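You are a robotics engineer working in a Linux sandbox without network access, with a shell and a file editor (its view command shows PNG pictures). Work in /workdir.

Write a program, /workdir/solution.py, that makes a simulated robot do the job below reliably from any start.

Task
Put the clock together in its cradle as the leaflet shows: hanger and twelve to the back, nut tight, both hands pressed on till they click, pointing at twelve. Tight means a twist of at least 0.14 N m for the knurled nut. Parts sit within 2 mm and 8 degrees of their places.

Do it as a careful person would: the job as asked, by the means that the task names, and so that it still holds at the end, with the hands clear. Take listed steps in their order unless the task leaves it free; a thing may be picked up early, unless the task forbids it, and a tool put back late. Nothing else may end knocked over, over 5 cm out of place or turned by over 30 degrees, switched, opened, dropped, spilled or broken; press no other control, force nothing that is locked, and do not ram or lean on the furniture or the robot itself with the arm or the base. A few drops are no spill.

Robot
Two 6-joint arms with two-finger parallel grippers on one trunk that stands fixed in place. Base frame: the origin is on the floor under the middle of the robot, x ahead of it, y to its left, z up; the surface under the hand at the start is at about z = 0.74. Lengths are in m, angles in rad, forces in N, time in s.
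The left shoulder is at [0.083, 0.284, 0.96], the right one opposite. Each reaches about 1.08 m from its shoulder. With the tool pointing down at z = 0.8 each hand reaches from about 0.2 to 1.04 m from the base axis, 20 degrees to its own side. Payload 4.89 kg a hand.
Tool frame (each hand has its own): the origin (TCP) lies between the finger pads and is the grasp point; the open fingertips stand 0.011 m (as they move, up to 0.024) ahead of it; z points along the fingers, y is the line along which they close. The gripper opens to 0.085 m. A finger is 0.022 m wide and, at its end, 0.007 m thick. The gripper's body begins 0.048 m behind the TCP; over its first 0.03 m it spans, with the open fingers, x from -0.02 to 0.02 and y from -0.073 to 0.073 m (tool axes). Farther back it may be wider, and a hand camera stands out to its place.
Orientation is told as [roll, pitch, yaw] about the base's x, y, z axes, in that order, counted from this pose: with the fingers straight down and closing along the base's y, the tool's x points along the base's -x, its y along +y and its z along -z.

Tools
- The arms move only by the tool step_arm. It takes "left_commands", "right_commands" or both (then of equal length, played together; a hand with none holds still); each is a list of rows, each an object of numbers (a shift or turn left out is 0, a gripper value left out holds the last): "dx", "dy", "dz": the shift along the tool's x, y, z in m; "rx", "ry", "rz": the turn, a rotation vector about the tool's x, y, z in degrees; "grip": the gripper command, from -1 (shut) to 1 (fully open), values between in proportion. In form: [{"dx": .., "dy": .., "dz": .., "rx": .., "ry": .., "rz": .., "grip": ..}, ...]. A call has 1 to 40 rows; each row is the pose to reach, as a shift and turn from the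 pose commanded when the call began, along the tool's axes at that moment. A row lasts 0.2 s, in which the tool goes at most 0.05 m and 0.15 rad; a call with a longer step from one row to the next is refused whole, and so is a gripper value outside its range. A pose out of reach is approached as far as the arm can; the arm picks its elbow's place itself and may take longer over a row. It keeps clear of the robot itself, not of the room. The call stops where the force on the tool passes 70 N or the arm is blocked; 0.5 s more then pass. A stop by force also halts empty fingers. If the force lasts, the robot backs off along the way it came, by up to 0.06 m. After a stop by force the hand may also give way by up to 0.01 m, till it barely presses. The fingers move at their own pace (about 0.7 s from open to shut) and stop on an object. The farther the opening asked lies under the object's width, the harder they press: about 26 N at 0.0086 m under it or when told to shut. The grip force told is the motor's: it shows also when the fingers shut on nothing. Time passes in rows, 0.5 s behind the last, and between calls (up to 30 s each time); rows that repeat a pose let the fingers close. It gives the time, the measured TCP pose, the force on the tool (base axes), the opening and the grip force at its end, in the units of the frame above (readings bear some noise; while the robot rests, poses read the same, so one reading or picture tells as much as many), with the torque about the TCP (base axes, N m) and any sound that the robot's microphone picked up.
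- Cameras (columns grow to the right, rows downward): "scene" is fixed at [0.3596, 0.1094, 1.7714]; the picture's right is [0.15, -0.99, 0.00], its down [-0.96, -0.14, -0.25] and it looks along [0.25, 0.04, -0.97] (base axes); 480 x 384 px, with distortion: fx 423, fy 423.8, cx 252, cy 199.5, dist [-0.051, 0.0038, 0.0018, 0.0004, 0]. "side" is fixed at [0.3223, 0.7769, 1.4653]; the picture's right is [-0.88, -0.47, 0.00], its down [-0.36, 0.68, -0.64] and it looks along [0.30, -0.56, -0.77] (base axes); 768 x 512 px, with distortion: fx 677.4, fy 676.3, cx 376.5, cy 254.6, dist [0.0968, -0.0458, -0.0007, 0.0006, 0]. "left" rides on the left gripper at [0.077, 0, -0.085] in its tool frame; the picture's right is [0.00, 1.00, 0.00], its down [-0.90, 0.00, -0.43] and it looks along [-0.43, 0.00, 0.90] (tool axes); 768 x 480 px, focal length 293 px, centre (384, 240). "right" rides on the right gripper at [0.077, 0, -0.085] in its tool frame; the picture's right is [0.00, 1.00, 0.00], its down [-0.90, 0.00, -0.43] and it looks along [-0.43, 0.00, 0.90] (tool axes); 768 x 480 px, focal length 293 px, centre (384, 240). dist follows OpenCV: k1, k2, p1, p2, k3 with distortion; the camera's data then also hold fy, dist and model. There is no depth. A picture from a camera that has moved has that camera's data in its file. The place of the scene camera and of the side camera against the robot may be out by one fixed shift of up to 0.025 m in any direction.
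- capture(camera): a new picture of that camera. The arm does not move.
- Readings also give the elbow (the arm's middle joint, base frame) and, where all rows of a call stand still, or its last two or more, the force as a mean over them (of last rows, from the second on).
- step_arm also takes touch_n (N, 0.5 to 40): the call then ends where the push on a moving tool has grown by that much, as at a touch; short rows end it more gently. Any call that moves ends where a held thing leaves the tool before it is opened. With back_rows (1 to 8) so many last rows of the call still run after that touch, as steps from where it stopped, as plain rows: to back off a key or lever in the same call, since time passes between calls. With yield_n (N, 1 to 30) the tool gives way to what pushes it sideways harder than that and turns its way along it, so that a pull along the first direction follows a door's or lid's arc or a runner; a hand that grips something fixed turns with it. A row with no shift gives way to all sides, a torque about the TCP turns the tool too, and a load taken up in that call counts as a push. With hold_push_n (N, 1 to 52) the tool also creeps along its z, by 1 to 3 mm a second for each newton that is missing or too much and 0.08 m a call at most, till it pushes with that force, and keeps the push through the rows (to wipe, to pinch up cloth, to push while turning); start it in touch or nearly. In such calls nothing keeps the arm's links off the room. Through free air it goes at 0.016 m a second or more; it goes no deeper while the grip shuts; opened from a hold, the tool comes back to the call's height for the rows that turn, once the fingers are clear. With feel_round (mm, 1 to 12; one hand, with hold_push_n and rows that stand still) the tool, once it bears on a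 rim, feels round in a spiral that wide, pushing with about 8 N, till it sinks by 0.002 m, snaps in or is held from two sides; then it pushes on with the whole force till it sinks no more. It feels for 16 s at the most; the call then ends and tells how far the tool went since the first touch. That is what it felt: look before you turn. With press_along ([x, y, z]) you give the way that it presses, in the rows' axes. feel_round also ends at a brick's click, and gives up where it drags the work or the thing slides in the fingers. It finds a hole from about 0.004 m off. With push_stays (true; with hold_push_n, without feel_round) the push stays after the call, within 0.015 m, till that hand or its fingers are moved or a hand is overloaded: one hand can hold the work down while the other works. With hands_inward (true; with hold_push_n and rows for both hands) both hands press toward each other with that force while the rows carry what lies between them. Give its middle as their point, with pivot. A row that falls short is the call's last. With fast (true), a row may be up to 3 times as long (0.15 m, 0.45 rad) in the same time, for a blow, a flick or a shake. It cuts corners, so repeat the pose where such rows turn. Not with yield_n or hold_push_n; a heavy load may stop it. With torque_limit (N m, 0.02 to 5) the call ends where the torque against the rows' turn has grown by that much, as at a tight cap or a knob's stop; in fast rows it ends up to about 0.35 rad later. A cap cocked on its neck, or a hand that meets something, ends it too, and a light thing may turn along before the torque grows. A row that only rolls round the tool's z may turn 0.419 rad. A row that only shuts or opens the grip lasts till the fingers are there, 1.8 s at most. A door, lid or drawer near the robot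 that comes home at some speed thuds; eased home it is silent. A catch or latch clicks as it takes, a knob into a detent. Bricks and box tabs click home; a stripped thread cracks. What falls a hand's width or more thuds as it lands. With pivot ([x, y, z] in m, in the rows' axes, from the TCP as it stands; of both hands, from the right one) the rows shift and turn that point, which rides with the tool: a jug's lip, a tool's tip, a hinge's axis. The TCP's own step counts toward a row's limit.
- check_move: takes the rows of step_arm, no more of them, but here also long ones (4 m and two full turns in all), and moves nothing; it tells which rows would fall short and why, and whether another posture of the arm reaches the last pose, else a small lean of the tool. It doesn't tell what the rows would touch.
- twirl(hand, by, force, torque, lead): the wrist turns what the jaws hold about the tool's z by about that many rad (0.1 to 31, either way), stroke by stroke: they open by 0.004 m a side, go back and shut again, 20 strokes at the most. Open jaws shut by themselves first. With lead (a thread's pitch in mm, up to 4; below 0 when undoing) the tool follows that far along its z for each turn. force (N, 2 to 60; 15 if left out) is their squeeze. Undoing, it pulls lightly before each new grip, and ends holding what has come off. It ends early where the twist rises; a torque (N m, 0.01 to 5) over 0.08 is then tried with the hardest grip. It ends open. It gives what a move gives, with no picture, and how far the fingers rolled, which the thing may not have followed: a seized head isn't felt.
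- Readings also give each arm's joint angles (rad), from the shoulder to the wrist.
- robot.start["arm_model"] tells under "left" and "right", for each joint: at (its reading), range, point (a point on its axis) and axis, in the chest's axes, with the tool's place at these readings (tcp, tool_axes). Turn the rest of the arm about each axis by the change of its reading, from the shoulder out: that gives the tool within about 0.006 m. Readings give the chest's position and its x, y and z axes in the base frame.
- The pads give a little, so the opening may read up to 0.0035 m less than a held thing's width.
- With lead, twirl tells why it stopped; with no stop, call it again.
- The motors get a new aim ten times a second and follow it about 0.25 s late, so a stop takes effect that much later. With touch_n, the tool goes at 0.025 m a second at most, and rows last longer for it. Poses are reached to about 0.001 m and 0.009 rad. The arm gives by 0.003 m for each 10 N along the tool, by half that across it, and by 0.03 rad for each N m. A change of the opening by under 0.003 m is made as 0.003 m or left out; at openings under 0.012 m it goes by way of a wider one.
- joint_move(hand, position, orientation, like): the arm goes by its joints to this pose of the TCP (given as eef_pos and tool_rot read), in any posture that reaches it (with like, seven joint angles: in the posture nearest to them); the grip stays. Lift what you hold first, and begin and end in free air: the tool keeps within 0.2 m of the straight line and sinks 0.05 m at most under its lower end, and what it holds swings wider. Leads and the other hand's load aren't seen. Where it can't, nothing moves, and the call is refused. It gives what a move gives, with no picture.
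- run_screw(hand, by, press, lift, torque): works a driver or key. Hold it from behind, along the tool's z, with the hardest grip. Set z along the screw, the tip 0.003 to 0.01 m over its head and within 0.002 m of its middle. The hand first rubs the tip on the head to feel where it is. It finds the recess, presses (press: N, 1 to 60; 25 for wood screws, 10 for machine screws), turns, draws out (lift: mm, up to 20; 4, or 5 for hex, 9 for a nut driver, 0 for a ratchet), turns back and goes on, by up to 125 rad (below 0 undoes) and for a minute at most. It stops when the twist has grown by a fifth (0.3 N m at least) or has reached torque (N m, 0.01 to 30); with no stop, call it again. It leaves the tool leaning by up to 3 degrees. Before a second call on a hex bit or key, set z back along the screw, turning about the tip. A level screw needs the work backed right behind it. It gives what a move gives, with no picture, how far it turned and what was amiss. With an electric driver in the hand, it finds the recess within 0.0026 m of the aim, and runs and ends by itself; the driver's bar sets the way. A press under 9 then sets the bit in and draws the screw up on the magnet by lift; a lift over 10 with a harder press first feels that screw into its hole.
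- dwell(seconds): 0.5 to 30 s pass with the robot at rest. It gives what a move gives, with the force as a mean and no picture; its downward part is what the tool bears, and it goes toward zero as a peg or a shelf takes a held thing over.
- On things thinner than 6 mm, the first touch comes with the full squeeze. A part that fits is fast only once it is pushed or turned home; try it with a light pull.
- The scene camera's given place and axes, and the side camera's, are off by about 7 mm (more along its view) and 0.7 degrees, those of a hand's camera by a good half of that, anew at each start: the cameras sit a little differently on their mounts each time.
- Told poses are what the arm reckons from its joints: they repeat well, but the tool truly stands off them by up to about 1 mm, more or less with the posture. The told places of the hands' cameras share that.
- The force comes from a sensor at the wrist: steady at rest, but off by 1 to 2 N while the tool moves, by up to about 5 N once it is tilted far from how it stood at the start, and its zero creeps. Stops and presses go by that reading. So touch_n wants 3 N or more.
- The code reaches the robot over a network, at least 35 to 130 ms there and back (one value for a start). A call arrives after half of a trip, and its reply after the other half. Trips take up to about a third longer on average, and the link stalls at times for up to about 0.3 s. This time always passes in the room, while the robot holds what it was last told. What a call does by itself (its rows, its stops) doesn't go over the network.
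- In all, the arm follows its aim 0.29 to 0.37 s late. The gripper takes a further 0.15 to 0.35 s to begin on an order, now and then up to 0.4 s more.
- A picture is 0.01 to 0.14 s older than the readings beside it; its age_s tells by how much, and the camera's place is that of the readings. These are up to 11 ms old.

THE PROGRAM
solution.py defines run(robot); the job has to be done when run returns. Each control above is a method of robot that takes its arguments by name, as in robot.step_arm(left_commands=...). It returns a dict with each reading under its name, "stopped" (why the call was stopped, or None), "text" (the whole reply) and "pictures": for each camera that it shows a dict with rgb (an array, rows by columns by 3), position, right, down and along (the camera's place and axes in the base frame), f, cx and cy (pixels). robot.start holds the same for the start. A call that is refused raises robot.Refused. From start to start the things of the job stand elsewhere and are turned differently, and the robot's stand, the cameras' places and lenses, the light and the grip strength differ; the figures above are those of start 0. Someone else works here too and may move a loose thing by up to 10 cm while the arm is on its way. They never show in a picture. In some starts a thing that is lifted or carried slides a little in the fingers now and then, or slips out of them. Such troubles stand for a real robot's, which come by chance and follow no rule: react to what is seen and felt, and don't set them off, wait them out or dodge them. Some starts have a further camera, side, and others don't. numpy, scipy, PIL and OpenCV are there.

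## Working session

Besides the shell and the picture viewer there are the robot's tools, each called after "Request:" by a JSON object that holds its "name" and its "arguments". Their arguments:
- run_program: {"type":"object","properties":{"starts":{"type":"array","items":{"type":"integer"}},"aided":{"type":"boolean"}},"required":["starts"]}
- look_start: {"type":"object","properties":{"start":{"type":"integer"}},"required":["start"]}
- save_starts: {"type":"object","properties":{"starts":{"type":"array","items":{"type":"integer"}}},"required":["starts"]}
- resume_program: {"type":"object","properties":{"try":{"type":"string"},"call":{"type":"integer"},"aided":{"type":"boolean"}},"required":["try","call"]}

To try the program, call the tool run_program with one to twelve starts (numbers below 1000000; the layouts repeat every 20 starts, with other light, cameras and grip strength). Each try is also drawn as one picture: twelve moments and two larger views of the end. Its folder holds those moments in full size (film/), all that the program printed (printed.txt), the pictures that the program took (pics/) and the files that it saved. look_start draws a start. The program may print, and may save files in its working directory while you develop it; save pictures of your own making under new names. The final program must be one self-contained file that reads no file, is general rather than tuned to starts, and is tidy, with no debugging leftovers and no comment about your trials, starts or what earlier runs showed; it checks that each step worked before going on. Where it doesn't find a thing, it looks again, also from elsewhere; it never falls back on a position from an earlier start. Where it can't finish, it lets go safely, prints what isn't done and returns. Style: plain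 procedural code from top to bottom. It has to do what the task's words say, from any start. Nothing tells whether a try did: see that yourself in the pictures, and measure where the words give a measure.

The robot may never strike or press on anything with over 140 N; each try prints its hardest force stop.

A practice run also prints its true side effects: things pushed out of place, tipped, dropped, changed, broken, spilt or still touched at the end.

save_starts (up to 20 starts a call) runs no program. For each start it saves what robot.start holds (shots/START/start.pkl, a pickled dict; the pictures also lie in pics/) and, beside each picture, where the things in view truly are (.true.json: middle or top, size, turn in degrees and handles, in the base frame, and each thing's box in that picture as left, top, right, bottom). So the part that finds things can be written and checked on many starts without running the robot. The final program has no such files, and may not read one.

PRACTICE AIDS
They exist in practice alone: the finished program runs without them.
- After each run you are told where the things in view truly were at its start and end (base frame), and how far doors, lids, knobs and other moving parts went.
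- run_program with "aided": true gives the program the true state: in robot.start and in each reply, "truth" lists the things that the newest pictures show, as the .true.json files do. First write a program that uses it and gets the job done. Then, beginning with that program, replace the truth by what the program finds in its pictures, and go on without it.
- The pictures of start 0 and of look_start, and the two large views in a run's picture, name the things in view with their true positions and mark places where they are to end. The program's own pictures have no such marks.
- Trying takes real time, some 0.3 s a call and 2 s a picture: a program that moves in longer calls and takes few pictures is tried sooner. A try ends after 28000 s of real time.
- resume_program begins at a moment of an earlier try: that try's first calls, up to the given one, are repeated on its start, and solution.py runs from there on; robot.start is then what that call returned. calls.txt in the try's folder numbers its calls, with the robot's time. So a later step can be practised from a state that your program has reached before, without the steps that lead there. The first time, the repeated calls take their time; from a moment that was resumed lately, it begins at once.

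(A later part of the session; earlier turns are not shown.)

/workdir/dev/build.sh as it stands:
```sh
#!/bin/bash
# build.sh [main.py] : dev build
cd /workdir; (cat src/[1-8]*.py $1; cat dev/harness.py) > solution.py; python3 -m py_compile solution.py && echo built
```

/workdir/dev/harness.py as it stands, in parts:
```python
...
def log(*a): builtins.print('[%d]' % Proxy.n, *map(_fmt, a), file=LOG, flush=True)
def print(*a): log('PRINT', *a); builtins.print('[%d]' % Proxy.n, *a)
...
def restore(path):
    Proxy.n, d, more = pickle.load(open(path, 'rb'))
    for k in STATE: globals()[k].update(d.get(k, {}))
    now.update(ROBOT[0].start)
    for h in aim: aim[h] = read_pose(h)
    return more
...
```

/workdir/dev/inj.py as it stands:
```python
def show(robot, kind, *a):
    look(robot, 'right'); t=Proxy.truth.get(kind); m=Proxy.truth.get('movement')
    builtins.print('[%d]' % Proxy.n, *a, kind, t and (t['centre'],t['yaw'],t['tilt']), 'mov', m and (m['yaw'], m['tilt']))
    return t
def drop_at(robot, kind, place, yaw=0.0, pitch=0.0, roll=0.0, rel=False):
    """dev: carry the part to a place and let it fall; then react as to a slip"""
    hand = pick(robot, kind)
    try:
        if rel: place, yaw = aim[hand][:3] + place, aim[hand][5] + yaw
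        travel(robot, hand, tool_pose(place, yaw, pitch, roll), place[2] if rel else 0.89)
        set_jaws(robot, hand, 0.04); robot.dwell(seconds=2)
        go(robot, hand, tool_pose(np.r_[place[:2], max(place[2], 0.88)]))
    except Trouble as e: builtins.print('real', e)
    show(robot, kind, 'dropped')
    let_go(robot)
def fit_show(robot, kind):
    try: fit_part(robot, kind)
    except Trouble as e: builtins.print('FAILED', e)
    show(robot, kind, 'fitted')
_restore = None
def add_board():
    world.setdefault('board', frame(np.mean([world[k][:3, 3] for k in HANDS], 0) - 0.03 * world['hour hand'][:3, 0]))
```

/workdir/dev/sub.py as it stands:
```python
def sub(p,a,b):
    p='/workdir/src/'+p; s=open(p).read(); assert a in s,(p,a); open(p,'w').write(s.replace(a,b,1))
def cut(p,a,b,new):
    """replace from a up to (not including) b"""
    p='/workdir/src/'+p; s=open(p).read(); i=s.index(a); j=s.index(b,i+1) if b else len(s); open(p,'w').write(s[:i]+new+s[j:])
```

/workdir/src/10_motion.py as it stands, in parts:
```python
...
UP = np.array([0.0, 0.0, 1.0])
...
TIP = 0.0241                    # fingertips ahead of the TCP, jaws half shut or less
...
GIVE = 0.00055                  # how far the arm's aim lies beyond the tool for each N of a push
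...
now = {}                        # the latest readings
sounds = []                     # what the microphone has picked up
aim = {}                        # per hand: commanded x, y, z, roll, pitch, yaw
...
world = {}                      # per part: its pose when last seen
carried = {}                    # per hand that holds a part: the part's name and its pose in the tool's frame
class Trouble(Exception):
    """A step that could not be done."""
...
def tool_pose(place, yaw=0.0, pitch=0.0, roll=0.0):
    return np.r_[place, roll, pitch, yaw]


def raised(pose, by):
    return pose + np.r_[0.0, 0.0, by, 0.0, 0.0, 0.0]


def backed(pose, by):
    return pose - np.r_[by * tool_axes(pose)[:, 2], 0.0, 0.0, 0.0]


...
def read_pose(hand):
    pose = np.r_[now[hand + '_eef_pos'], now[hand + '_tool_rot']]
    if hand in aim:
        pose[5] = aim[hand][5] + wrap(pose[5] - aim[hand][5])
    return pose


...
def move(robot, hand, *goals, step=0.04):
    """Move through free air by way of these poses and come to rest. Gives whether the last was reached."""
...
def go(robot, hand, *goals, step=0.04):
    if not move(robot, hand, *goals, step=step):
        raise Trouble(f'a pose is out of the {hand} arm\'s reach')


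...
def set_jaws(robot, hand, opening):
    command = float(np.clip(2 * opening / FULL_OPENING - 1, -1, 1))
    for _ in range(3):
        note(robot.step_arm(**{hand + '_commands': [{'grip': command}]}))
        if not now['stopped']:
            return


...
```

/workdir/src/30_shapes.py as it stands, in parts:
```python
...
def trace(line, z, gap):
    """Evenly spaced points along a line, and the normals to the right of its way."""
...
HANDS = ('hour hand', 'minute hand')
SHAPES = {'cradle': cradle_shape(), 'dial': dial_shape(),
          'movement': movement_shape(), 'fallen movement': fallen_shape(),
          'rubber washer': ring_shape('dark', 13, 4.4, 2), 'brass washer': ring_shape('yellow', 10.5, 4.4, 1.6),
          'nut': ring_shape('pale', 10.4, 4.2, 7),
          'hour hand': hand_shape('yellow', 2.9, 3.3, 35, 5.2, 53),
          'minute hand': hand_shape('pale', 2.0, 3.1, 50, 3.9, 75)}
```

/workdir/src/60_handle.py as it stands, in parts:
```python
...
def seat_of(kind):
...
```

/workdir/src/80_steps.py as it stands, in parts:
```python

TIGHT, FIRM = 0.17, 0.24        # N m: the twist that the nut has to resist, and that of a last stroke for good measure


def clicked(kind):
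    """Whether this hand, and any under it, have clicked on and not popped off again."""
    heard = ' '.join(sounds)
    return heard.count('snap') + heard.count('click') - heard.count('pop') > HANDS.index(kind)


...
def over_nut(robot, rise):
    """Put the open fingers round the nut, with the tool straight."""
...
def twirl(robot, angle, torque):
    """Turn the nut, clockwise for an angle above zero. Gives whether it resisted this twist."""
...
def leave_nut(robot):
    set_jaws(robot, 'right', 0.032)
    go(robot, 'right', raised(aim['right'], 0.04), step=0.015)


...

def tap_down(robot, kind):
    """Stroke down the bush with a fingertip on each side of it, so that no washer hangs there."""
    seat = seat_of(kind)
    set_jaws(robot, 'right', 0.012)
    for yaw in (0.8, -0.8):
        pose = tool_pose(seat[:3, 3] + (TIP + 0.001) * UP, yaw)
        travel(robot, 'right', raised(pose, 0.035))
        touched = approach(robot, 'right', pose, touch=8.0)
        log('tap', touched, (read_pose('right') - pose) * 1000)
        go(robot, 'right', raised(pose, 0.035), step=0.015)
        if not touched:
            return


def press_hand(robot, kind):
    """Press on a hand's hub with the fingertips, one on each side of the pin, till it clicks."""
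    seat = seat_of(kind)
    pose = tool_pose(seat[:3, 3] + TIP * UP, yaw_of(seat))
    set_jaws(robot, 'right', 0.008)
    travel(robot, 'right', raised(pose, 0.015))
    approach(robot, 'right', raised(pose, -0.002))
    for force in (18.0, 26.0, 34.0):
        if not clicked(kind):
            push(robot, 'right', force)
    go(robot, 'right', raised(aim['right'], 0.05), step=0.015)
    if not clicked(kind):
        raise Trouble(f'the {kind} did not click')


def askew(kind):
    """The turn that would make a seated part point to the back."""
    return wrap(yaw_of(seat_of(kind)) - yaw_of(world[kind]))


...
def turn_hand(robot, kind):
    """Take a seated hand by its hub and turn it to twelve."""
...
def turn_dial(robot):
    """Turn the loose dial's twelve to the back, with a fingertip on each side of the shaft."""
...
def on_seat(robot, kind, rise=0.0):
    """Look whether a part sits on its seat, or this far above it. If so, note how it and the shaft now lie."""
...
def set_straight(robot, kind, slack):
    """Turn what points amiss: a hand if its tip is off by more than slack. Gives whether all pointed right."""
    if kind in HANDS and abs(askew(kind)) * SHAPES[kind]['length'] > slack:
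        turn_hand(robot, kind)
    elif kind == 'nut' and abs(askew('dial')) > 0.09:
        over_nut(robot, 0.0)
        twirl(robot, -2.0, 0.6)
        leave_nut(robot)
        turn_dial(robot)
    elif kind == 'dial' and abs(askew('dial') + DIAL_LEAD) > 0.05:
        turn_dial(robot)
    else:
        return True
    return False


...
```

```bash
cd /workdir && for f in runs/0{41,42,59,69}_start*/trace.txt; do grep -A1 "'hold_push_n': \(18\|26\|34\)" $f | grep -v '^--' | grep -o "F\[[^]]*\] w[0-9.]* g[0-9]*" | sed 's/F\[ *[-0-9.]* *[-0-9.]* *\([-0-9.]*\) *\]/\1/' | tr '\n' '|'; echo " $(basename $(dirname $f))"; done
```

```text
18.8 w8.4 g1|-1.9 w8.4 g0|18.5 w8.4 g1|-1.6 w8.4 g0| 041_start33
18. w3.2 g8|-1.6 w3.2 g8|16.8 w8.5 g1|-0.2 w8.5 g0| 041_start41
18.4 w8.8 g0|-0.8 w8.4 g0|17.3 w8.4 g0|-0.5 w8.4 g0| 041_start42
17. w8.8 g1|-0.4 w8.4 g0|18.3 w8.8 g1|-0.5 w8.4 g0| 041_start43
19.2 w8.8 g0|-0.2 w8.5 g0|16.8 w8.5 g1|-0.6 w8.5 g0| 041_start44
18.2 w9.3 g0|0.7 w8.7 g0|17.9 w9.3 g1|0.9 w8.7 g0| 041_start46
17.9 w8.7 g1|-0.3 w8.4 g0|18. w8.4 g0|-0.1 w8.4 g0| 041_start47
18.9 w8.8 g0|-0.4 w8.4 g0|18.9 w8.8 g1|-0.6 w8.4 g0| 041_start48
18.1 w8.8 g1|-0.7 w8.4 g0|18.4 w8.8 g1|-0.7 w8.4 g0| 042_start35
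17.8 w8.4 g0|-0.1 w8.0 g0|18.2 w8.8 g1|-0.2 w8.4 g0| 042_start37
18.6 w8.4 g1|0.4 w8.4 g0|17.8 w8.4 g1|0.3 w8.4 g0| 042_start45
17.7 w8.4 g0|-0.1 w7.9 g0|17.1 w8.4 g1|0.4 w7.9 g0| 042_start49
17.1 w8.4 g0|0.3 w8.0 g0|17.3 w8.0 g0|0.6 w8.0 g0| 042_start50
18.6 w8.3 g1|-0.6 w8.3 g0|16.6 w8.3 g0|0. w8.3 g0| 042_start51
17.4 w8.8 g1|0.4 w8.4 g0|19.3 w8.4 g0|0.1 w8.4 g0| 042_start52
18.1 w7.9 g0|0. w7.9 g0|17.6 w8.3 g0|-0.2 w7.9 g0| 042_start54
17.4 w8.4 g1|0. w8.4 g0|18.6 w8.8 g1|0.1 w8.4 g0| 059_start200
17.3 w8.4 g1|0.6 w8.0 g0|16.7 w8.4 g1|0.6 w8.0 g0| 059_start201
18. w8.7 g2|-0.8 w8.5 g0|18. w8.5 g1|-0.6 w8.5 g0| 059_start202
18.7 w8.3 g1|-0.4 w8.3 g0|18.1 w8.3 g1|-0.7 w8.1 g0| 059_start203
17.9 w8.2 g0|-0.7 w8.2 g0|16.4 w8.2 g1|-0.3 w8.2 g0| 059_start204
18.4 w3.2 g5|-2.8 w3.2 g5|18.7 w8.9 g0|-0.9 w8.4 g0| 059_start205
19.3 w8.3 g2|-0.9 w8.0 g0|19.1 w8.3 g0|-1.4 w8.0 g0| 059_start206
17.9 w8.3 g1|-0.1 w8.1 g0|18. w8.3 g1|-0.3 w8.1 g0| 059_start207
18.1 w8.4 g1|-0.1 w8.4 g0|17.9 w8.4 g1|-0.1 w8.0 g0| 059_start208
19. w8.6 g1|-0.6 w8.2 g0|18.6 w8.6 g1|-0.6 w8.2 g0| 059_start209
16.1 w8.9 g1|-0.5 w8.3 g0|18.8 w8.9 g0|-0.3 w8.3 g0| 059_start210
17.8 w8.3 g0|-0.1 w8.3 g0|18.7 w8.6 g1|-0.2 w8.3 g0| 059_start211
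18.3 w8.9 g0|0.3 w8.9 g0|19.3 w8.9 g0|0.1 w8.4 g0| 069_start1304
19.2 w9.2 g1|1.3 w8.9 g0|16.9 w8.9 g0|0.5 w8.9 g0| 069_start1307
18.9 w9.2 g1|-0.3 w8.9 g0|17.4 w9.2 g2|-0.1 w8.9 g0| 069_start1308
18. w3.2 g5|-1.2 w3.2 g5|18.3 w1.7 g4|0.3 w8.8 g0| 069_start1311
18.6 w8.7 g0|-0.5 w8.4 g0|18.5 w8.7 g0|-0.3 w8.4 g0| 069_start212
17.6 w8.4 g0|-1.1 w8.1 g0|18.4 w8.7 g1|-0.8 w8.4 g0| 069_start303
```

```bash
cd /workdir
echo tap widths; cat runs/0{41,42,59,69}_start*/trace.txt | grep "'touch_n': 8.0" | grep -o " w[0-9]*\.[0-9] g[0-9]*" | sed 's/\.[0-9]//' | sort | uniq -c | tr '\n' ';'; echo; echo dial-turn; cat runs/0{41,42,59,69}_start*/trace.txt | grep "'hold_push_n': 8.0" | cut -c1-110; grep -E "checkpoint|on seat|\] dial \[|PRINT|twirl [0-9-]|miss" runs/069_start1308/log.txt | awk -F'[][]' '$2>=225' | cut -c1-150; grep -B3 -A3 "^8[45] " runs/069_start1308/trace.txt | cut -c1-250; grep "^\[8[0-9]\]" runs/069_start1308/log.txt | cut -c1-200
```

```text
tap widths
     40  w11 g0;      1  w11 g1;     29  w12 g0;      1  w24 g0;
dial-turn
348 step_arm r t785 p[684.8 169.6 848. ] r[ 0.1 -0.2  4.9] F[-1.2  0.1  9. ] w44.0 g0 {'hold_push_n': 8.0} | 
[244] on seat brass washer [684.9 169.7 827.4] yaw -0.3 tilt 0.0 off [-0.7  0.2 -0.1] support 0.716 colour 0.692
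[244] ==== checkpoint nut robot t 423.900 real 543.367
[258] PRINT With the nut: the right arm stopped: stopped in row 8 (right hand): the held thing left the tool; the commanded pose is now the measured o
[267] on seat nut [684.8 169.7 827.8] yaw -0.3 tilt 0.0 off [-0.7  0.1 -6.6] support 0.574 colour -0.437
[274] on seat nut [683.7 171.7 835.8] yaw 0.6 tilt 16.5 off [-1.7  2.2 -4.1] support 0.439 colour -0.221
[315] twirl 6.283 0.170 0.275 0.172 None
[317] twirl 6.283 0.170 -0.619 -0.401 None
[319] twirl 6.283 0.170 -0.011 0.000 None
[321] twirl 6.283 0.170 0.057 0.286 None
[323] twirl 6.283 0.170 0.309 0.057 None
[325] twirl 6.283 0.170 -0.069 0.000 None
[327] twirl 6.283 0.170 -11.287 -11.287 the twist at the wrist rose to the torque asked for
[329] twirl 1.000 0.240 -57.342 -57.410 None
[338] on seat nut [685.1 169.8 834.6] yaw -0.3 tilt 0.0 off [-0.4  0.3  0.3] support 0.735 colour 0.797
[338] dial [685.3 169.1 826.2] yaw -5.8 tilt 0.0
[342] twirl -2.000 0.600 114.660 114.592 None
[349] miss right [ 0.2 -1.1 -4.8  0.   0.   1. ]
[350] PRINT The nut did not sit right.
[357] on seat nut [685.1 169.9 834.6] yaw -0.3 tilt 0.0 off [0.3 0.3 0. ] support 0.769 colour 0.791
[357] dial [685.  170.2 826.1] yaw 8.8 tilt 0.0
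[361] twirl 6.283 0.170 -129.248 -129.202 the twist at the wrist rose to the torque asked for
[363] twirl 1.000 0.240 -57.296 -57.181 None
[372] on seat nut [685.1 169.8 834.4] yaw -0.3 tilt 0.0 off [ 0.  -0.1 -0.2] support 0.754 colour 0.789
[372] dial [685.  170.1 825.9] yaw 2.7 tilt 0.0
[372] ==== checkpoint hour hand robot t 844.100 real 1422.964
[406] on seat hour hand [685.2 169.7 842.1] yaw 1.8 tilt 0.0 off [ 0.1 -0.1  0.7] support 0.692 colour 0.912
[406] dial [685.1 169.9 826. ] yaw 3.0 tilt 0.0
[406] ==== checkpoint minute hand robot t 901.000 real 1500.573
[440] on seat minute hand [685.2 169.8 848.8] yaw 0.2 tilt 0.0 off [-0.   0.1  0.5] support 0.763 colour 0.898
[440] dial [685.4 170.  825.9] yaw 4.1 tilt 0.0
[447] PRINT The minute hand did not sit right.
[454] on seat minute hand [685.3 169.7 848.9] yaw 2.4 tilt 0.0 off [ 0.1 -0.1  0.6] support 0.767 colour 0.920
[454] dial [685.6 170.  826. ] yaw 6.4 tilt 0.0
[461] on seat minute hand [685.2 170.1 848.9] yaw 2.4 tilt 0.0 off [-0.1  0.4  0.7] support 0.760 colour 0.905
[461] dial [685.5 170.4 826. ] yaw 6.3 tilt 0.0
[461] PRINT The clock is put together.
[463] miss right [-2.2  0.5 -0.5  0.  -4.  -4. ]
79 step_arm r t144 p[587.1  46.5 819.5] r[-0.1 -0.1 99.9] F[0.7 0.1 0. ] w21.3 g0 {'touch_n': 4.0} | 
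81 step_arm r t147 p[586.3  46.3 783.5] r[-0.2 -0.1 99.9] F[ 0.6 -0.1  0.2] w21.3 g0 {'touch_n': 4.0} | 
83 step_arm r t149 p[586.4  46.5 783.6] r[ 0.   0.3 99.9] F[ 0.4  0.2 -0.1] w7.6 g22  | 
84 step_arm r t150 p[586.   46.4 810.3] r[ 0.1  0.3 99.9] F[0.1 0.1 4.5] w0.0 g13  | 
85 step_arm r t152 p[587.3  46.8 810. ] r[ -0.2  -0.2 100.3] F[-0.9 -0.9  7.8] w0.0 g12  | 
86 dwell r t153 p[587.4  46.9 810. ] r[ -0.3  -0.2 100.3] F[-0.4 -0.5  7.7] w0.0 g12 {'seconds': 1.0} | 
87 step_arm r t154 p[586.7  46.2 889.5] r[ -0.3  -0.2 100.4] F[ 0.5 -0.1  0.3] w0.0 g17  | stopped in row 3 (right hand): the held thing left the tool; the commanded pose is now the measured one
88 step_arm r t156 p[586.9  46.  889.7] r[ -0.2  -0.2 100.4] F[0.7 0.2 0.2] w50.8 g0  | 
[80] low look [586.6  46.5 756.1] yaw 119.5 tilt 0.0 0.884 yaw 100.000 lean 0.000
[82] at depth [-0.3 -0.2  0.3 -3.  -2.  -2.3] 0.818
[84] miss right [-0.6 -0.1  2.1  2.   5.  -1.3]
[85] miss right [ 0.7  0.3  1.8 -4.  -3.   4.7]
[85] PRINT With the movement: a pose is out of the right arm's reach.
[87]     87 step_arm r t154 p[586.7  46.2 889.5] r[ -0.3  -0.2 100.4] F[ 0.5 -0.1  0.3] w0.0 g17  | stopped in row 3 (right hand): the held thing left the tool; the commanded pose is now the measured 
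[87] miss right [ -0.6  -0.6 -30.5  -1.   -1.    3. ]
```

```bash
cd /workdir && cat > dev/e.py <<'E'
from sub import *
sub('80_steps.py', '''def tap_down(robot, kind):''', '''def lift_off(robot):
    """Ease off and spread the fingertips before lifting them: under load they may have closed on the shaft."""
    move(robot, 'right', raised(read_pose('right'), 0.001))
    set_jaws(robot, 'right', 0.02)
    go(robot, 'right', raised(aim['right'], 0.04), step=0.015)


def tap_down(robot, kind):''')
sub('80_steps.py', '''    set_jaws(robot, 'right', 0.012)
    for yaw in (0.8, -0.8):
        pose = tool_pose(seat[:3, 3] + (TIP + 0.001) * UP, yaw)
''', '''    for yaw in (0.8, -0.8):
        pose = tool_pose(seat[:3, 3] + (TIP + 0.001) * UP, yaw)
        set_jaws(robot, 'right', 0.012)
''')
sub('80_steps.py', '''        go(robot, 'right', raised(pose, 0.035), step=0.015)
        if not touched:''', '''        lift_off(robot)
        if not touched:''')
sub('80_steps.py', '''    go(robot, 'right', raised(aim['right'], 0.05), step=0.015)
    if not clicked(kind):''', '''    lift_off(robot)
    if not clicked(kind):''')
sub('80_steps.py', '''        tap_down(robot, kind)
    return any(''', '''        tap_down(robot, kind)
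    elif kind in HANDS and clicked(kind):
        return True
    return any(''')
cut('80_steps.py', "    if kind in HANDS and abs(askew(kind)) * SHAPES", "    elif kind == 'dial' and", '''    if kind in HANDS and abs(askew('dial')) > 0.14:
        raise Trouble('the clock has turned in its cradle')
    if kind in HANDS and abs(askew(kind)) * SHAPES[kind]['length'] > slack:
        turn_hand(robot, kind)
    elif kind == 'nut' and abs(askew('dial') - PLAY) > 0.085:
        over_nut(robot, 0.0)
        twirl(robot, -2.0, 0.6)
        leave_nut(robot)
        if on_seat(robot, kind):
            turn_dial(robot)
''')
sub('80_steps.py', "for good measure\n", "for good measure\nPLAY = 0.025                    # tightening the nut turns the whole clock this far in its cradle\n")
E
python3 dev/e.py; sed -n 1,6p src/80_steps.py; cat > dev/r2.py <<'E'
def main(robot):
    restore('/workdir/runs/069_start1311/cp_hour_hand.pkl')
    sounds.clear(); carried.clear()
    world['hour hand'] = seat_of('hour hand')
    builtins.print('width', now['right_width'], now['right_grip_force'], now['right_wrist_force'])
    aim['right'] = backed(read_pose('right'), -GIVE * 18); sounds.append('snap')
    lift_off(robot); builtins.print(on_seat(robot, 'hour hand')); show(robot, 'dial', 'after lift')
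    fit_show(robot, 'minute hand')
E
dev/build.sh "dev/inj.py dev/r2.py"; sed -n 360,363p runs/069_start1311/calls.txt
```

```text
TIGHT, FIRM = 0.17, 0.24        # N m: the twist that the nut has to resist, and that of a last stroke for good measure
PLAY = 0.025                    # tightening the nut turns the whole clock this far in its cradle


built
360 815.3 s step_arm
361 817.3 s step_arm
362 820.0 s step_arm
363 822.0 s step_arm
```

Request:
{"name": "resume_program", "arguments": {"try": "069_start1311", "call": 362, "aided": true}}

```text
start 1311: the program ran to its end; ended at 934 s after 66 calls; force stops 0; side effects: none; picture: runs/070_start1311/film.png
truly, at the start (base frame, m): clock movement middle [0.801, 0.066, 0.763], turned 6.0 degrees; rubber washer middle [0.777, -0.1, 0.756], turned -96.0 degrees; poured clock face middle [0.662, 0.362, 0.818], turned -89.0 degrees; brass washer middle [0.771, -0.154, 0.756], turned -96.0 degrees; knurled nut middle [0.628, -0.28, 0.744], turned 147.0 degrees; hour hand middle [0.882, -0.136, 0.758], turned -96.0 degrees; minute hand middle [0.887, -0.197, 0.758], turned -96.0 degrees; dial rest middle [0.662, 0.362, 0.777], turned -117.0 degrees; clock parts board middle [0.839, -0.162, 0.747], turned -96.0 degrees
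truly, at the end (base frame, m): clock movement middle [0.746, 0.17, 0.825], turned -91.0 degrees; rubber washer middle [0.735, 0.17, 0.819], turned -137.0 degrees; poured clock face middle [0.736, 0.17, 0.823], turned -90.0 degrees; brass washer middle [0.735, 0.17, 0.827], turned -143.0 degrees; knurled nut middle [0.735, 0.17, 0.831], turned 91.0 degrees; hour hand middle [0.754, 0.17, 0.839], turned -89.0 degrees; minute hand middle [0.765, 0.17, 0.846], turned -90.0 degrees; dial rest middle [0.662, 0.362, 0.777], turned -117.0 degrees; leaflet middle [1.03, 0.23, 0.873], turned -72.0 degrees; clock parts board middle [0.839, -0.162, 0.747], turned -96.0 degrees
width 0.0032 5.0 [-1.7, -2.7, 18.0]
True
[332] after lift dial ([0.735, 0.17, 0.823], -91.0, 0) mov (-92.0, 0)
[387] fitted minute hand ([0.765, 0.17, 0.846], -90.0, 0) mov (-91.0, 0)
```

```bash
cd /workdir && head -5 runs/070_start1311/trace.txt | cut -c1-140; grep -H "heard" runs/0{41,42,59,69}_start*/trace.txt | grep -v "hold_push_n': 18.0} | heard: snap$" | cut -c6-220; echo ---; grep -H "miss " runs/0{59,69}_start*/log.txt | cut -c6-110; echo ---; grep -H "squeeze" runs/069_start*/log.txt | cut -c6-110; echo; grep -H "pushed" runs/0{59,69}_start*/log.txt | cut -c6-120; rm -rf runs/069_start*/pics runs/070_start*/pics
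```

```text
322 step_arm r t821 p[735.2 169.5 866.7] r[ 0.2 -0.1 -0.7] F[ 0.1 -0.6 -0.7] w3.2 g5  | 
323 step_arm r t823 p[735.4 169.2 868. ] r[ 0.2 -0.1 -0.7] F[ 0.  -0.1  0.7] w19.9 g0  | 
324 step_arm r t825 p[735.2 169.5 907.9] r[ 0.2 -0.1 -0.7] F[ 1.1 -0.2  0. ] w19.9 g0  | 
325 step_arm r t826 p[735.2 169.5 907.8] r[ 0.2 -0.1 -0.7] F[ 0.7 -0.1  0.3] w50.0 g0  | 
326 step_arm r t829 p[734.9 169.1 912.8] r[ -0.1  -0.1 -57.3] F[-0.2 -0.7  0.3] w50.0 g0  | 
041_start42/trace.txt:375 step_arm r t819 p[635.1 170.  868. ] r[-0.2  0.1 13.5] F[-0.9  0.3 -0.6] w14.0 g32 {'torque_limit': 0.15} | heard: pop
041_start42/trace.txt:376 step_arm r t820 p[635.1 170.  868. ] r[-0.2  0.1 13.5] F[-1.   0.1 -0.3] w24.1 g0  | heard: snap
041_start47/trace.txt:299 step_arm r t691 p[684.7  19.9 862.2] r[ 0.   0.2 14.9] F[-0.2  0.8  1.1] w13.9 g31 {'torque_limit': 0.15} | heard: pop
041_start47/trace.txt:300 step_arm r t692 p[684.7  19.9 862.3] r[ 0.   0.2 14.9] F[-0.2  0.7  1.3] w24.1 g0  | heard: snap
042_start37/trace.txt:329 step_arm r t740 p[732.1  42.8 885. ] r[-0.4  0.3 16.5] F[-0.1  0.1  0.1] w0.0 g19  | heard: thud stopped in row 8 (right hand): the held thing left the tool; the commanded pose is now the m
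042_start49/trace.txt:325 step_arm r t764 p[634.1 -30.1 861.4] r[-0.1 -0.1 13.8] F[-0.5  0.2 -0.2] w14.1 g41 {'torque_limit': 0.15} | heard: pop
042_start49/trace.txt:326 step_arm r t765 p[634.1 -30.1 861.4] r[-0.1 -0.1 13.8] F[-0.4  0.3 -0.1] w24.0 g0  | heard: snap
042_start52/trace.txt:329 step_arm r t724 p[685.  119.8 868.2] r[ 0.3 -0.3 13.1] F[-1.1 -0.2  0.6] w14.0 g32 {'torque_limit': 0.15} | heard: pop
042_start52/trace.txt:330 step_arm r t725 p[685.  119.8 868.2] r[ 0.3 -0.3 13.1] F[-1.5 -0.8  0.5] w24.0 g0  | heard: snap
059_start202/trace.txt:361 step_arm r t793 p[634.8 169.8 867.9] r[ 0.  -0.2 14.9] F[0.  0.2 0.2] w14.0 g33 {'torque_limit': 0.15} | heard: pop
059_start202/trace.txt:362 step_arm r t795 p[634.8 169.8 867.9] r[ 0.  -0.2 14.9] F[ 0.2  0.2 -0.1] w23.9 g0  | heard: snap
059_start204/trace.txt:297 step_arm r t681 p[685.3 -30.3 861.1] r[-0.3  0.  13.8] F[0.7 1.3 0.1] w13.9 g43 {'torque_limit': 0.15} | heard: pop stopped in row 3 (right hand): the torque grew by the amount asked; the 
059_start204/trace.txt:298 step_arm r t682 p[685.2 -30.3 861.1] r[-0.3  0.  13.8] F[0.7 1.4 0.2] w24.1 g0  | heard: snap
059_start204/trace.txt:351 step_arm r t766 p[683.9 -30.5 867.4] r[-0.1  0.1 15.7] F[ 0.3 -0.1  0.1] w13.9 g43 {'torque_limit': 0.15} | heard: pop
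059_start204/trace.txt:352 step_arm r t767 p[683.9 -30.5 867.4] r[-0.1  0.1 15.7] F[0.5 0.1 0.2] w24.1 g0  | heard: snap
059_start208/trace.txt:359 step_arm r t773 p[685.2 169.9 868.5] r[-0.1  0.2 14.4] F[-0.3  0.5  0.7] w14.0 g36 {'torque_limit': 0.15} | heard: pop
059_start208/trace.txt:360 step_arm r t775 p[685.2 169.9 868.5] r[-0.1  0.2 14.4] F[-0.3  0.6  0.4] w24.0 g0  | heard: snap
059_start210/trace.txt:333 step_arm r t747 p[684.8 -30.1 868.3] r[ 0.1 -0.1 14.9] F[0.5 0.  0.5] w13.9 g28 {'torque_limit': 0.15} | heard: pop
059_start210/trace.txt:334 step_arm r t749 p[684.8 -30.1 868.3] r[ 0.1 -0.1 14.9] F[0.6 0.1 0.5] w24.1 g0  | heard: snap
059_start211/trace.txt:391 step_arm r t887 p[734.8 170.  861.7] r[ 0.   0.1 13.4] F[-0.2 -0.3  0.4] w14.0 g27 {'torque_limit': 0.15} | heard: pop
059_start211/trace.txt:392 step_arm r t889 p[734.8 169.9 861.7] r[ 0.   0.1 13.4] F[-0.6 -0.4  0.3] w24.1 g0  | heard: snap
069_start1311/trace.txt:438 step_arm r t926 p[735.6 169.7 862.1] r[-0.1  0.1 29.5] F[ 0.4 -0.4  1.4] w14.1 g24 {'torque_limit': 0.15} | heard: pop
069_start1311/trace.txt:439 step_arm r t927 p[735.6 169.7 862.1] r[-0.1  0.1 29. ] F[ 0.2 -0.2  0.9] w24.4 g0  | heard: snap
069_start303/trace.txt:356 step_arm r t797 p[735.2  70.  867.5] r[-0.1  0.1 12.5] F[-0.6  0.3 -0.2] w14.1 g25 {'torque_limit': 0.15} | heard: pop
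069_start303/trace.txt:357 step_arm r t798 p[735.2  70.  867.5] r[-0.1  0.1 12.4] F[-0.7  0.  -0.2] w24.3 g0  | heard: snap
069_start303/trace.txt:377 step_arm r t826 p[734.2  70.  868.1] r[-0.2  0.  15.2] F[-0.6  0.1 -0.6] w14.1 g25 {'torque_limit': 0.15} | heard: pop
069_start303/trace.txt:378 step_arm r t827 p[734.2  70.  868.1] r[-0.2  0.  15.7] F[-1.   0.1 -0.2] w24.3 g0  | heard: snap
---
059_start200/log.txt:[69] miss right [-1.4 -0.2 -1.2  0.  -4.   5. ]
059_start200/log.txt:[233] miss right [ 1.8 -0.3 -0.1 -6.   3.  -1.5]
059_start200/log.txt:[285] miss right [-0.1 -0.1  4.1  0.   0.   0. ]
059_start201/log.txt:[92] miss right [-0.7 -0.1  4.2  0.   0.   0. ]
059_start201/log.txt:[187] miss right [-1.5 -0.1 -0.9 -3.   2.   0. ]
059_start201/log.txt:[296] miss right [-0.5 -0.4  1.5  0.   2.   0. ]
059_start201/log.txt:[330] miss right [0.  0.  1.9 0.  3.  0. ]
059_start202/log.txt:[43] miss right [-1.6  0.2 -0.4 -3.   2.  -2. ]
059_start202/log.txt:[70] miss right [-0.3  0.2  2.8 -2.   3.   4. ]
059_start202/log.txt:[136] miss left [-1.9 -1.1 -0.6  4.   0.   2. ]
059_start202/log.txt:[152] miss right [ 0.5 -1.3 -1.   0.2  1.  -3.6]
059_start203/log.txt:[67] miss left [-1.1 -1.   0.6  2.   4.  -2. ]
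059_start203/log.txt:[135] miss left [ 2.   1.3  0.9 -3.  -2.   4. ]
059_start203/log.txt:[332] miss right [-1.4  0.8  0.2  2.  -2.   0. ]
059_start204/log.txt:[69] miss right [ 0.3 -0.7 -1.6 -4.   2.   2. ]
059_start204/log.txt:[134] miss left [-1.5 -0.1 -1.3 -3.   2.   1. ]
059_start204/log.txt:[150] miss right [-1.5 -0.6 -0.4 -6.8  2.   0.2]
059_start205/log.txt:[174] miss left [ 0.8  0.8 -1.6  0.  -2.  -2. ]
059_start206/log.txt:[14] miss right [-0.3  0.7  2.3  7.   4.   2. ]
059_start206/log.txt:[25] miss right [-1.  -1.2 -0.  -5.  -2.  -2.2]
059_start206/log.txt:[155] miss left [-0.   0.6 -1.8  0.  -2.   0. ]
059_start206/log.txt:[180] miss right [ 1.5 -0.  -0.5 -3.8  0.  -1.4]
059_start206/log.txt:[197] miss left [-1.  -0.8  0.9  4.   4.   0. ]
059_start208/log.txt:[67] miss left [-0.8 -1.2 -0.5 -4.  -4.  -4. ]
059_start208/log.txt:[160] miss left [ 1.6  1.6 -2.6  4.  -5.   0. ]
059_start208/log.txt:[204] miss right [-1.4 -1.1 -1.6 -5.   5.   0. ]
059_start208/log.txt:[377] miss right [-1.4  1.  -0.4 -2.  -5.   0. ]
059_start209/log.txt:[158] miss left [-1.3 -0.8 -0.3  4.   0.  -4. ]
059_start209/log.txt:[171] miss right [-1.7  0.5 -0.8 -2.  -4.   5. ]
059_start209/log.txt:[175] miss right [-0.5  1.3  0.6  0.2  3.  -6.9]
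059_start209/log.txt:[200] miss left [-0.7 -0.7  1.3  2.  -2.   4. ]
059_start209/log.txt:[343] miss right [-2.1  2.5 -0.4  7.  13.  -9. ]
059_start209/log.txt:[352] miss right [ 0.4 -0.1  3.4  0.  -4.   0. ]
059_start210/log.txt:[12] miss right [-1.5  0.2 -0.1  0.   4.   5. ]
059_start210/log.txt:[287] miss right [-0.1  0.1  2.2  0.   4.   0. ]
059_start211/log.txt:[34] miss right [ -4.5  -0.3  -0.2   5.  -60.7   4. ]
059_start211/log.txt:[35] miss right [ -5.4  -1.4  -0.1   5.  -57.7   5. ]
059_start211/log.txt:[44] miss right [-0.8  1.6  0.7  0.   3.   0. ]
059_start211/log.txt:[96] miss right [-0.5 -0.2 -2.4 -4.  -3.   5. ]
059_start211/log.txt:[138] miss left [ 2.9  1.8 -0.2 -5.  -1.   9. ]
059_start211/log.txt:[154] miss right [ 0.5 -1.1 -1.8 -4.8 -3.   0.5]
059_start211/log.txt:[487] miss right [-1.4  0.6  1.6 -3.   2.   0. ]
069_start1304/log.txt:[134] miss left [-0.3  0.2 -1.8  4.   0.   2. ]
069_start1304/log.txt:[178] miss right [ 1.  -1.2  0.5 -7.  -2.  -5. ]
069_start1307/log.txt:[20] miss right [-0.9 -0.4  1.6  0.   2.   0. ]
069_start1307/log.txt:[70] miss right [0.8 0.2 1.3 0.  5.  3. ]
069_start1307/log.txt:[139] miss left [ 0.8  0.6 -2.3 -2.   0.   3. ]
069_start1307/log.txt:[153] miss right [-0.6  0.5 -1.3 -3.   0.   0. ]
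069_start1307/log.txt:[330] miss right [-0.   0.2  1.9  0.   2.   0. ]
069_start1308/log.txt:[84] miss right [-0.6 -0.1  2.1  2.   5.  -1.3]
069_start1308/log.txt:[85] miss right [ 0.7  0.3  1.8 -4.  -3.   4.7]
069_start1308/log.txt:[87] miss right [ -0.6  -0.6 -30.5  -1.   -1.    3. ]
069_start1308/log.txt:[161] miss right [ 0.1  0.6  1.4  0.  -2.   2. ]
069_start1308/log.txt:[175] miss right [ 1.4 -0.3 -1.4  0.   0.   2. ]
069_start1308/log.txt:[202] miss left [-1.4 -1.2 -0.1  0.  -2.   2. ]
069_start1308/log.txt:[349] miss right [ 0.2 -1.1 -4.8  0.   0.   1. ]
069_start1308/log.txt:[463] miss right [-2.2  0.5 -0.5  0.  -4.  -4. ]
069_start1311/log.txt:[12] miss right [-1.8  0.2  0.8  0.   0.   7. ]
069_start1311/log.txt:[35] miss right [ -4.7   0.2   0.3   0.  -67.7   2. ]
069_start1311/log.txt:[36] miss right [ -6.1  -1.   -0.9  -2.  -60.7   2. ]
069_start1311/log.txt:[45] miss right [-1.   1.2  0.2  4.   0.  -3. ]
069_start1311/log.txt:[110] miss right [ 1.7 -1.5 -2.7 -7.  -2.  -2. ]
069_start1311/log.txt:[118] miss right [-0.1  0.2 -1.6  2.  -4.   1. ]
069_start1311/log.txt:[148] miss right [-1.3  0.1  1.3  4.  -2.   0. ]
069_start1311/log.txt:[191] miss right [-1.5  1.2  2.8 -3.   2.  -3. ]
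069_start1311/log.txt:[465] miss right [-1.3 -0.3 -1.3  0.   2.   5. ]
069_start1311/log.txt:[472] miss right [ 0.6  0.7  1.5 -5.   2.   3. ]
069_start1311/log.txt:[500] miss right [ -0.1  -0.8 -15.6   4.   12.    0. ]
069_start1311/log.txt:[528] miss right [-11.9 -10.4  -0.8   2.   -3.    1. ]
069_start1311/log.txt:[529] miss right [-11.6 -10.2  -0.1   2.   -6.    2. ]
069_start303/log.txt:[67] miss left [ 1.3  1.1  1.   0.   4.  -5. ]
069_start303/log.txt:[152] miss left [ 1.7  0.6  0.8 -2.   2.   4. ]
069_start303/log.txt:[169] miss right [ 1.1 -1.1 -2.  -1.8 -3.  -1.3]
069_start303/log.txt:[236] miss right [-0.7  0.2 -1.6  0.   2.   5. ]
---
069_start1304/log.txt:[111] squeeze 1.700 25.200 1.800
069_start1307/log.txt:[114] squeeze 1.700 25.900 2.300
069_start1308/log.txt:[138] squeeze 1.700 25.100 2.400
069_start1311/log.txt:[166] squeeze 1.700 24.800 0.800
069_start1311/log.txt:[168] squeeze 2.100 24.800 2.000
069_start212/log.txt:[112] squeeze 1.700 25.200 2.000
069_start303/log.txt:[127] squeeze 1.700 25.200 1.900

059_start200/log.txt:[283] pushed {'yield_n': 1.0} [-0.3 -0.5  0.9  0.   3.  -4.6]
059_start200/log.txt:[318] pushed {'yield_n': 1.0} [-0.4 -0.   0.4  4.  -4.   0.3]
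059_start201/log.txt:[90] pushed {'yield_n': 1.0} [ 2.9 -1.2  0.3  5.  12.  -2.8]
059_start203/log.txt:[282] pushed {'yield_n': 1.0} [-0.3  0.1  0.8 -2.  -2.  -4.1]
059_start203/log.txt:[316] pushed {'yield_n': 1.0} [-0.1 -0.1  1.  -9.  -2.  -2.2]
059_start206/log.txt:[373] pushed {'yield_n': 1.0} [-0.1  0.   0.2 -2.   3.  -3.9]
059_start208/log.txt:[340] pushed {'yield_n': 1.0} [-0.1 -0.3  0.3  0.  -2.  -4. ]
059_start209/log.txt:[341] pushed {'yield_n': 1.0} [-0.9 -0.4  1.5  4.  -2.  -0.5]
059_start209/log.txt:[342] pushed {'feel_round': 2.5} [-1.8  0.5  1.5 -2.  -7.   8.5]
059_start209/log.txt:[350] pushed {'yield_n': 1.0} [ 0.7  0.3  5.9  3.3 -1.9  2.4]
059_start209/log.txt:[351] pushed {'feel_round': 2.5} [-0.9 -0.9  1.7  6.3  0.1  4.4]
059_start209/log.txt:[359] pushed {'yield_n': 1.0} [-0.9  0.   1.1  0.3 -0.3 -3.2]
059_start211/log.txt:[471] pushed {'yield_n': 1.0} [ 0.   0.1  0.3 -9.   0.   2.3]
069_start1304/log.txt:[90] pushed {'yield_n': 1.0} [ 0.1 -0.3 -0.4  5.   5.   2.3]
069_start1307/log.txt:[323] pushed {'yield_n': 1.0} [ 1.   0.5 -0.4 -5.8 13.5  3.4]
069_start1308/log.txt:[392] pushed {'yield_n': 1.0} [-0.1  0.   0.4 -2.  -2.  -3.5]
069_start1308/log.txt:[426] pushed {'yield_n': 1.0} [-0.1  0.1  0.5 -0.  -5.8 -5.3]
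069_start1311/log.txt:[492] pushed {'yield_n': 1.0} [-0.1  0.2  4.4  0.  -2.  -3.6]
069_start1311/log.txt:[493] pushed {'feel_round': 2.5} [  2.1   2.4   0.7   4.   -5.  -10.6]
069_start303/log.txt:[337] pushed {'yield_n': 1.0} [ 0.1 -0.  -0.3  0.  -7.  -2.3]
```

```bash
cd /workdir && awk '$1>=496 && $1<=502' runs/069_start1311/trace.txt | cut -c1-220; grep -h -A1 "'hold_push_n': 18" runs/0{41,42,59,69}_start*/trace.txt | grep -v '^--' | grep -o "p\[[^]]*\]" | tr -d 'p[]' | awk '{z=$3; if (NR%2) a=z; else printf "%.0f ", z-a}'
```

```text
496 step_arm r t1043 p[737.9 171.7 910.8] r[ 0.1 -0.3 25.5] F[ 0.1 -0.3  0.5] w8.4 g0  | 
497 step_arm r t1045 p[735.  168.8 888. ] r[-0.1  0.3 11.6] F[ 0.7 -0.4  1.2] w8.4 g0  | 
498 step_arm r t1047 p[735.  169.5 874.7] r[-0.1  0.3 11.6] F[ 0.4 -0.2  2. ] w8.4 g0 {'touch_n': 4.0} | stopped in row 6 (right hand): the force on the tool changed by as much as was asked; the commanded pose now lies o
499 step_arm r t1050 p[734.8 170.4 873.1] r[-0.1 -0.3 11.7] F[-1.   1.2 18.3] w1.7 g4 {'hold_push_n': 18.0} | heard: snap
500 step_arm r t1051 p[734.8 169.6 897.6] r[ 0.1  0.4 11.7] F[ 0.5 -0.7  0.3] w8.8 g0  | stopped in row 3 (right hand): the held thing left the tool; the commanded pose is now the measured one
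501 step_arm r t1053 p[734.9 170.7 913. ] r[-0.1 -0.1 11.7] F[ 0.2 -0.5  0.4] w8.8 g0  | 
502 step_arm r t1055 p[735.1 170.3 913.5] r[-0.3 -0.3 11.7] F[ 0.5 -0.6  1.2] w50.0 g0  | 
40 40 41 42 41 40 40 41 41 42 42 42 41 41 40 40 40 40 41 40 41 41 42 42 41 42 39 40 40 40 40 40 40 40 42 42 40 40 40 40 42 41 40 40 41 41 41 41 40 41 41 41 42 41 40 39 41 41 41 42 40 40 40 24 40 40 41 40 
```

```bash
cd /workdir; cat > dev/scan.sh <<'E'
#!/bin/bash
# scan.sh RUN : hidden events in a dev batch; removes the pictures
cd /workdir
for d in runs/$1_start*; do echo "== ${d#*start} dial $(grep '\] dial \[' $d/log.txt | grep -o 'yaw [-0-9.]*' | cut -c5- | tr '\n' ' ') rubber squeezes $(grep -c squeeze $d/log.txt) low looks $(grep -c 'low look' $d/log.txt) pushes $(grep -c pushed $d/log.txt)"
grep "heard" $d/trace.txt | grep -v "heard: snap$\|heard: pop$" | cut -c1-170
grep "'hold_push_n': \(26\|34\)" $d/trace.txt | cut -c1-150
grep "'hold_push_n': 18" $d/trace.txt | grep " w[0-6]\." | cut -c1-150
grep "REFUSED\|drag" $d/log.txt | cut -c1-150
rm -rf $d/pics; done
E
chmod +x dev/scan.sh; dev/build.sh
```

```text
built
```

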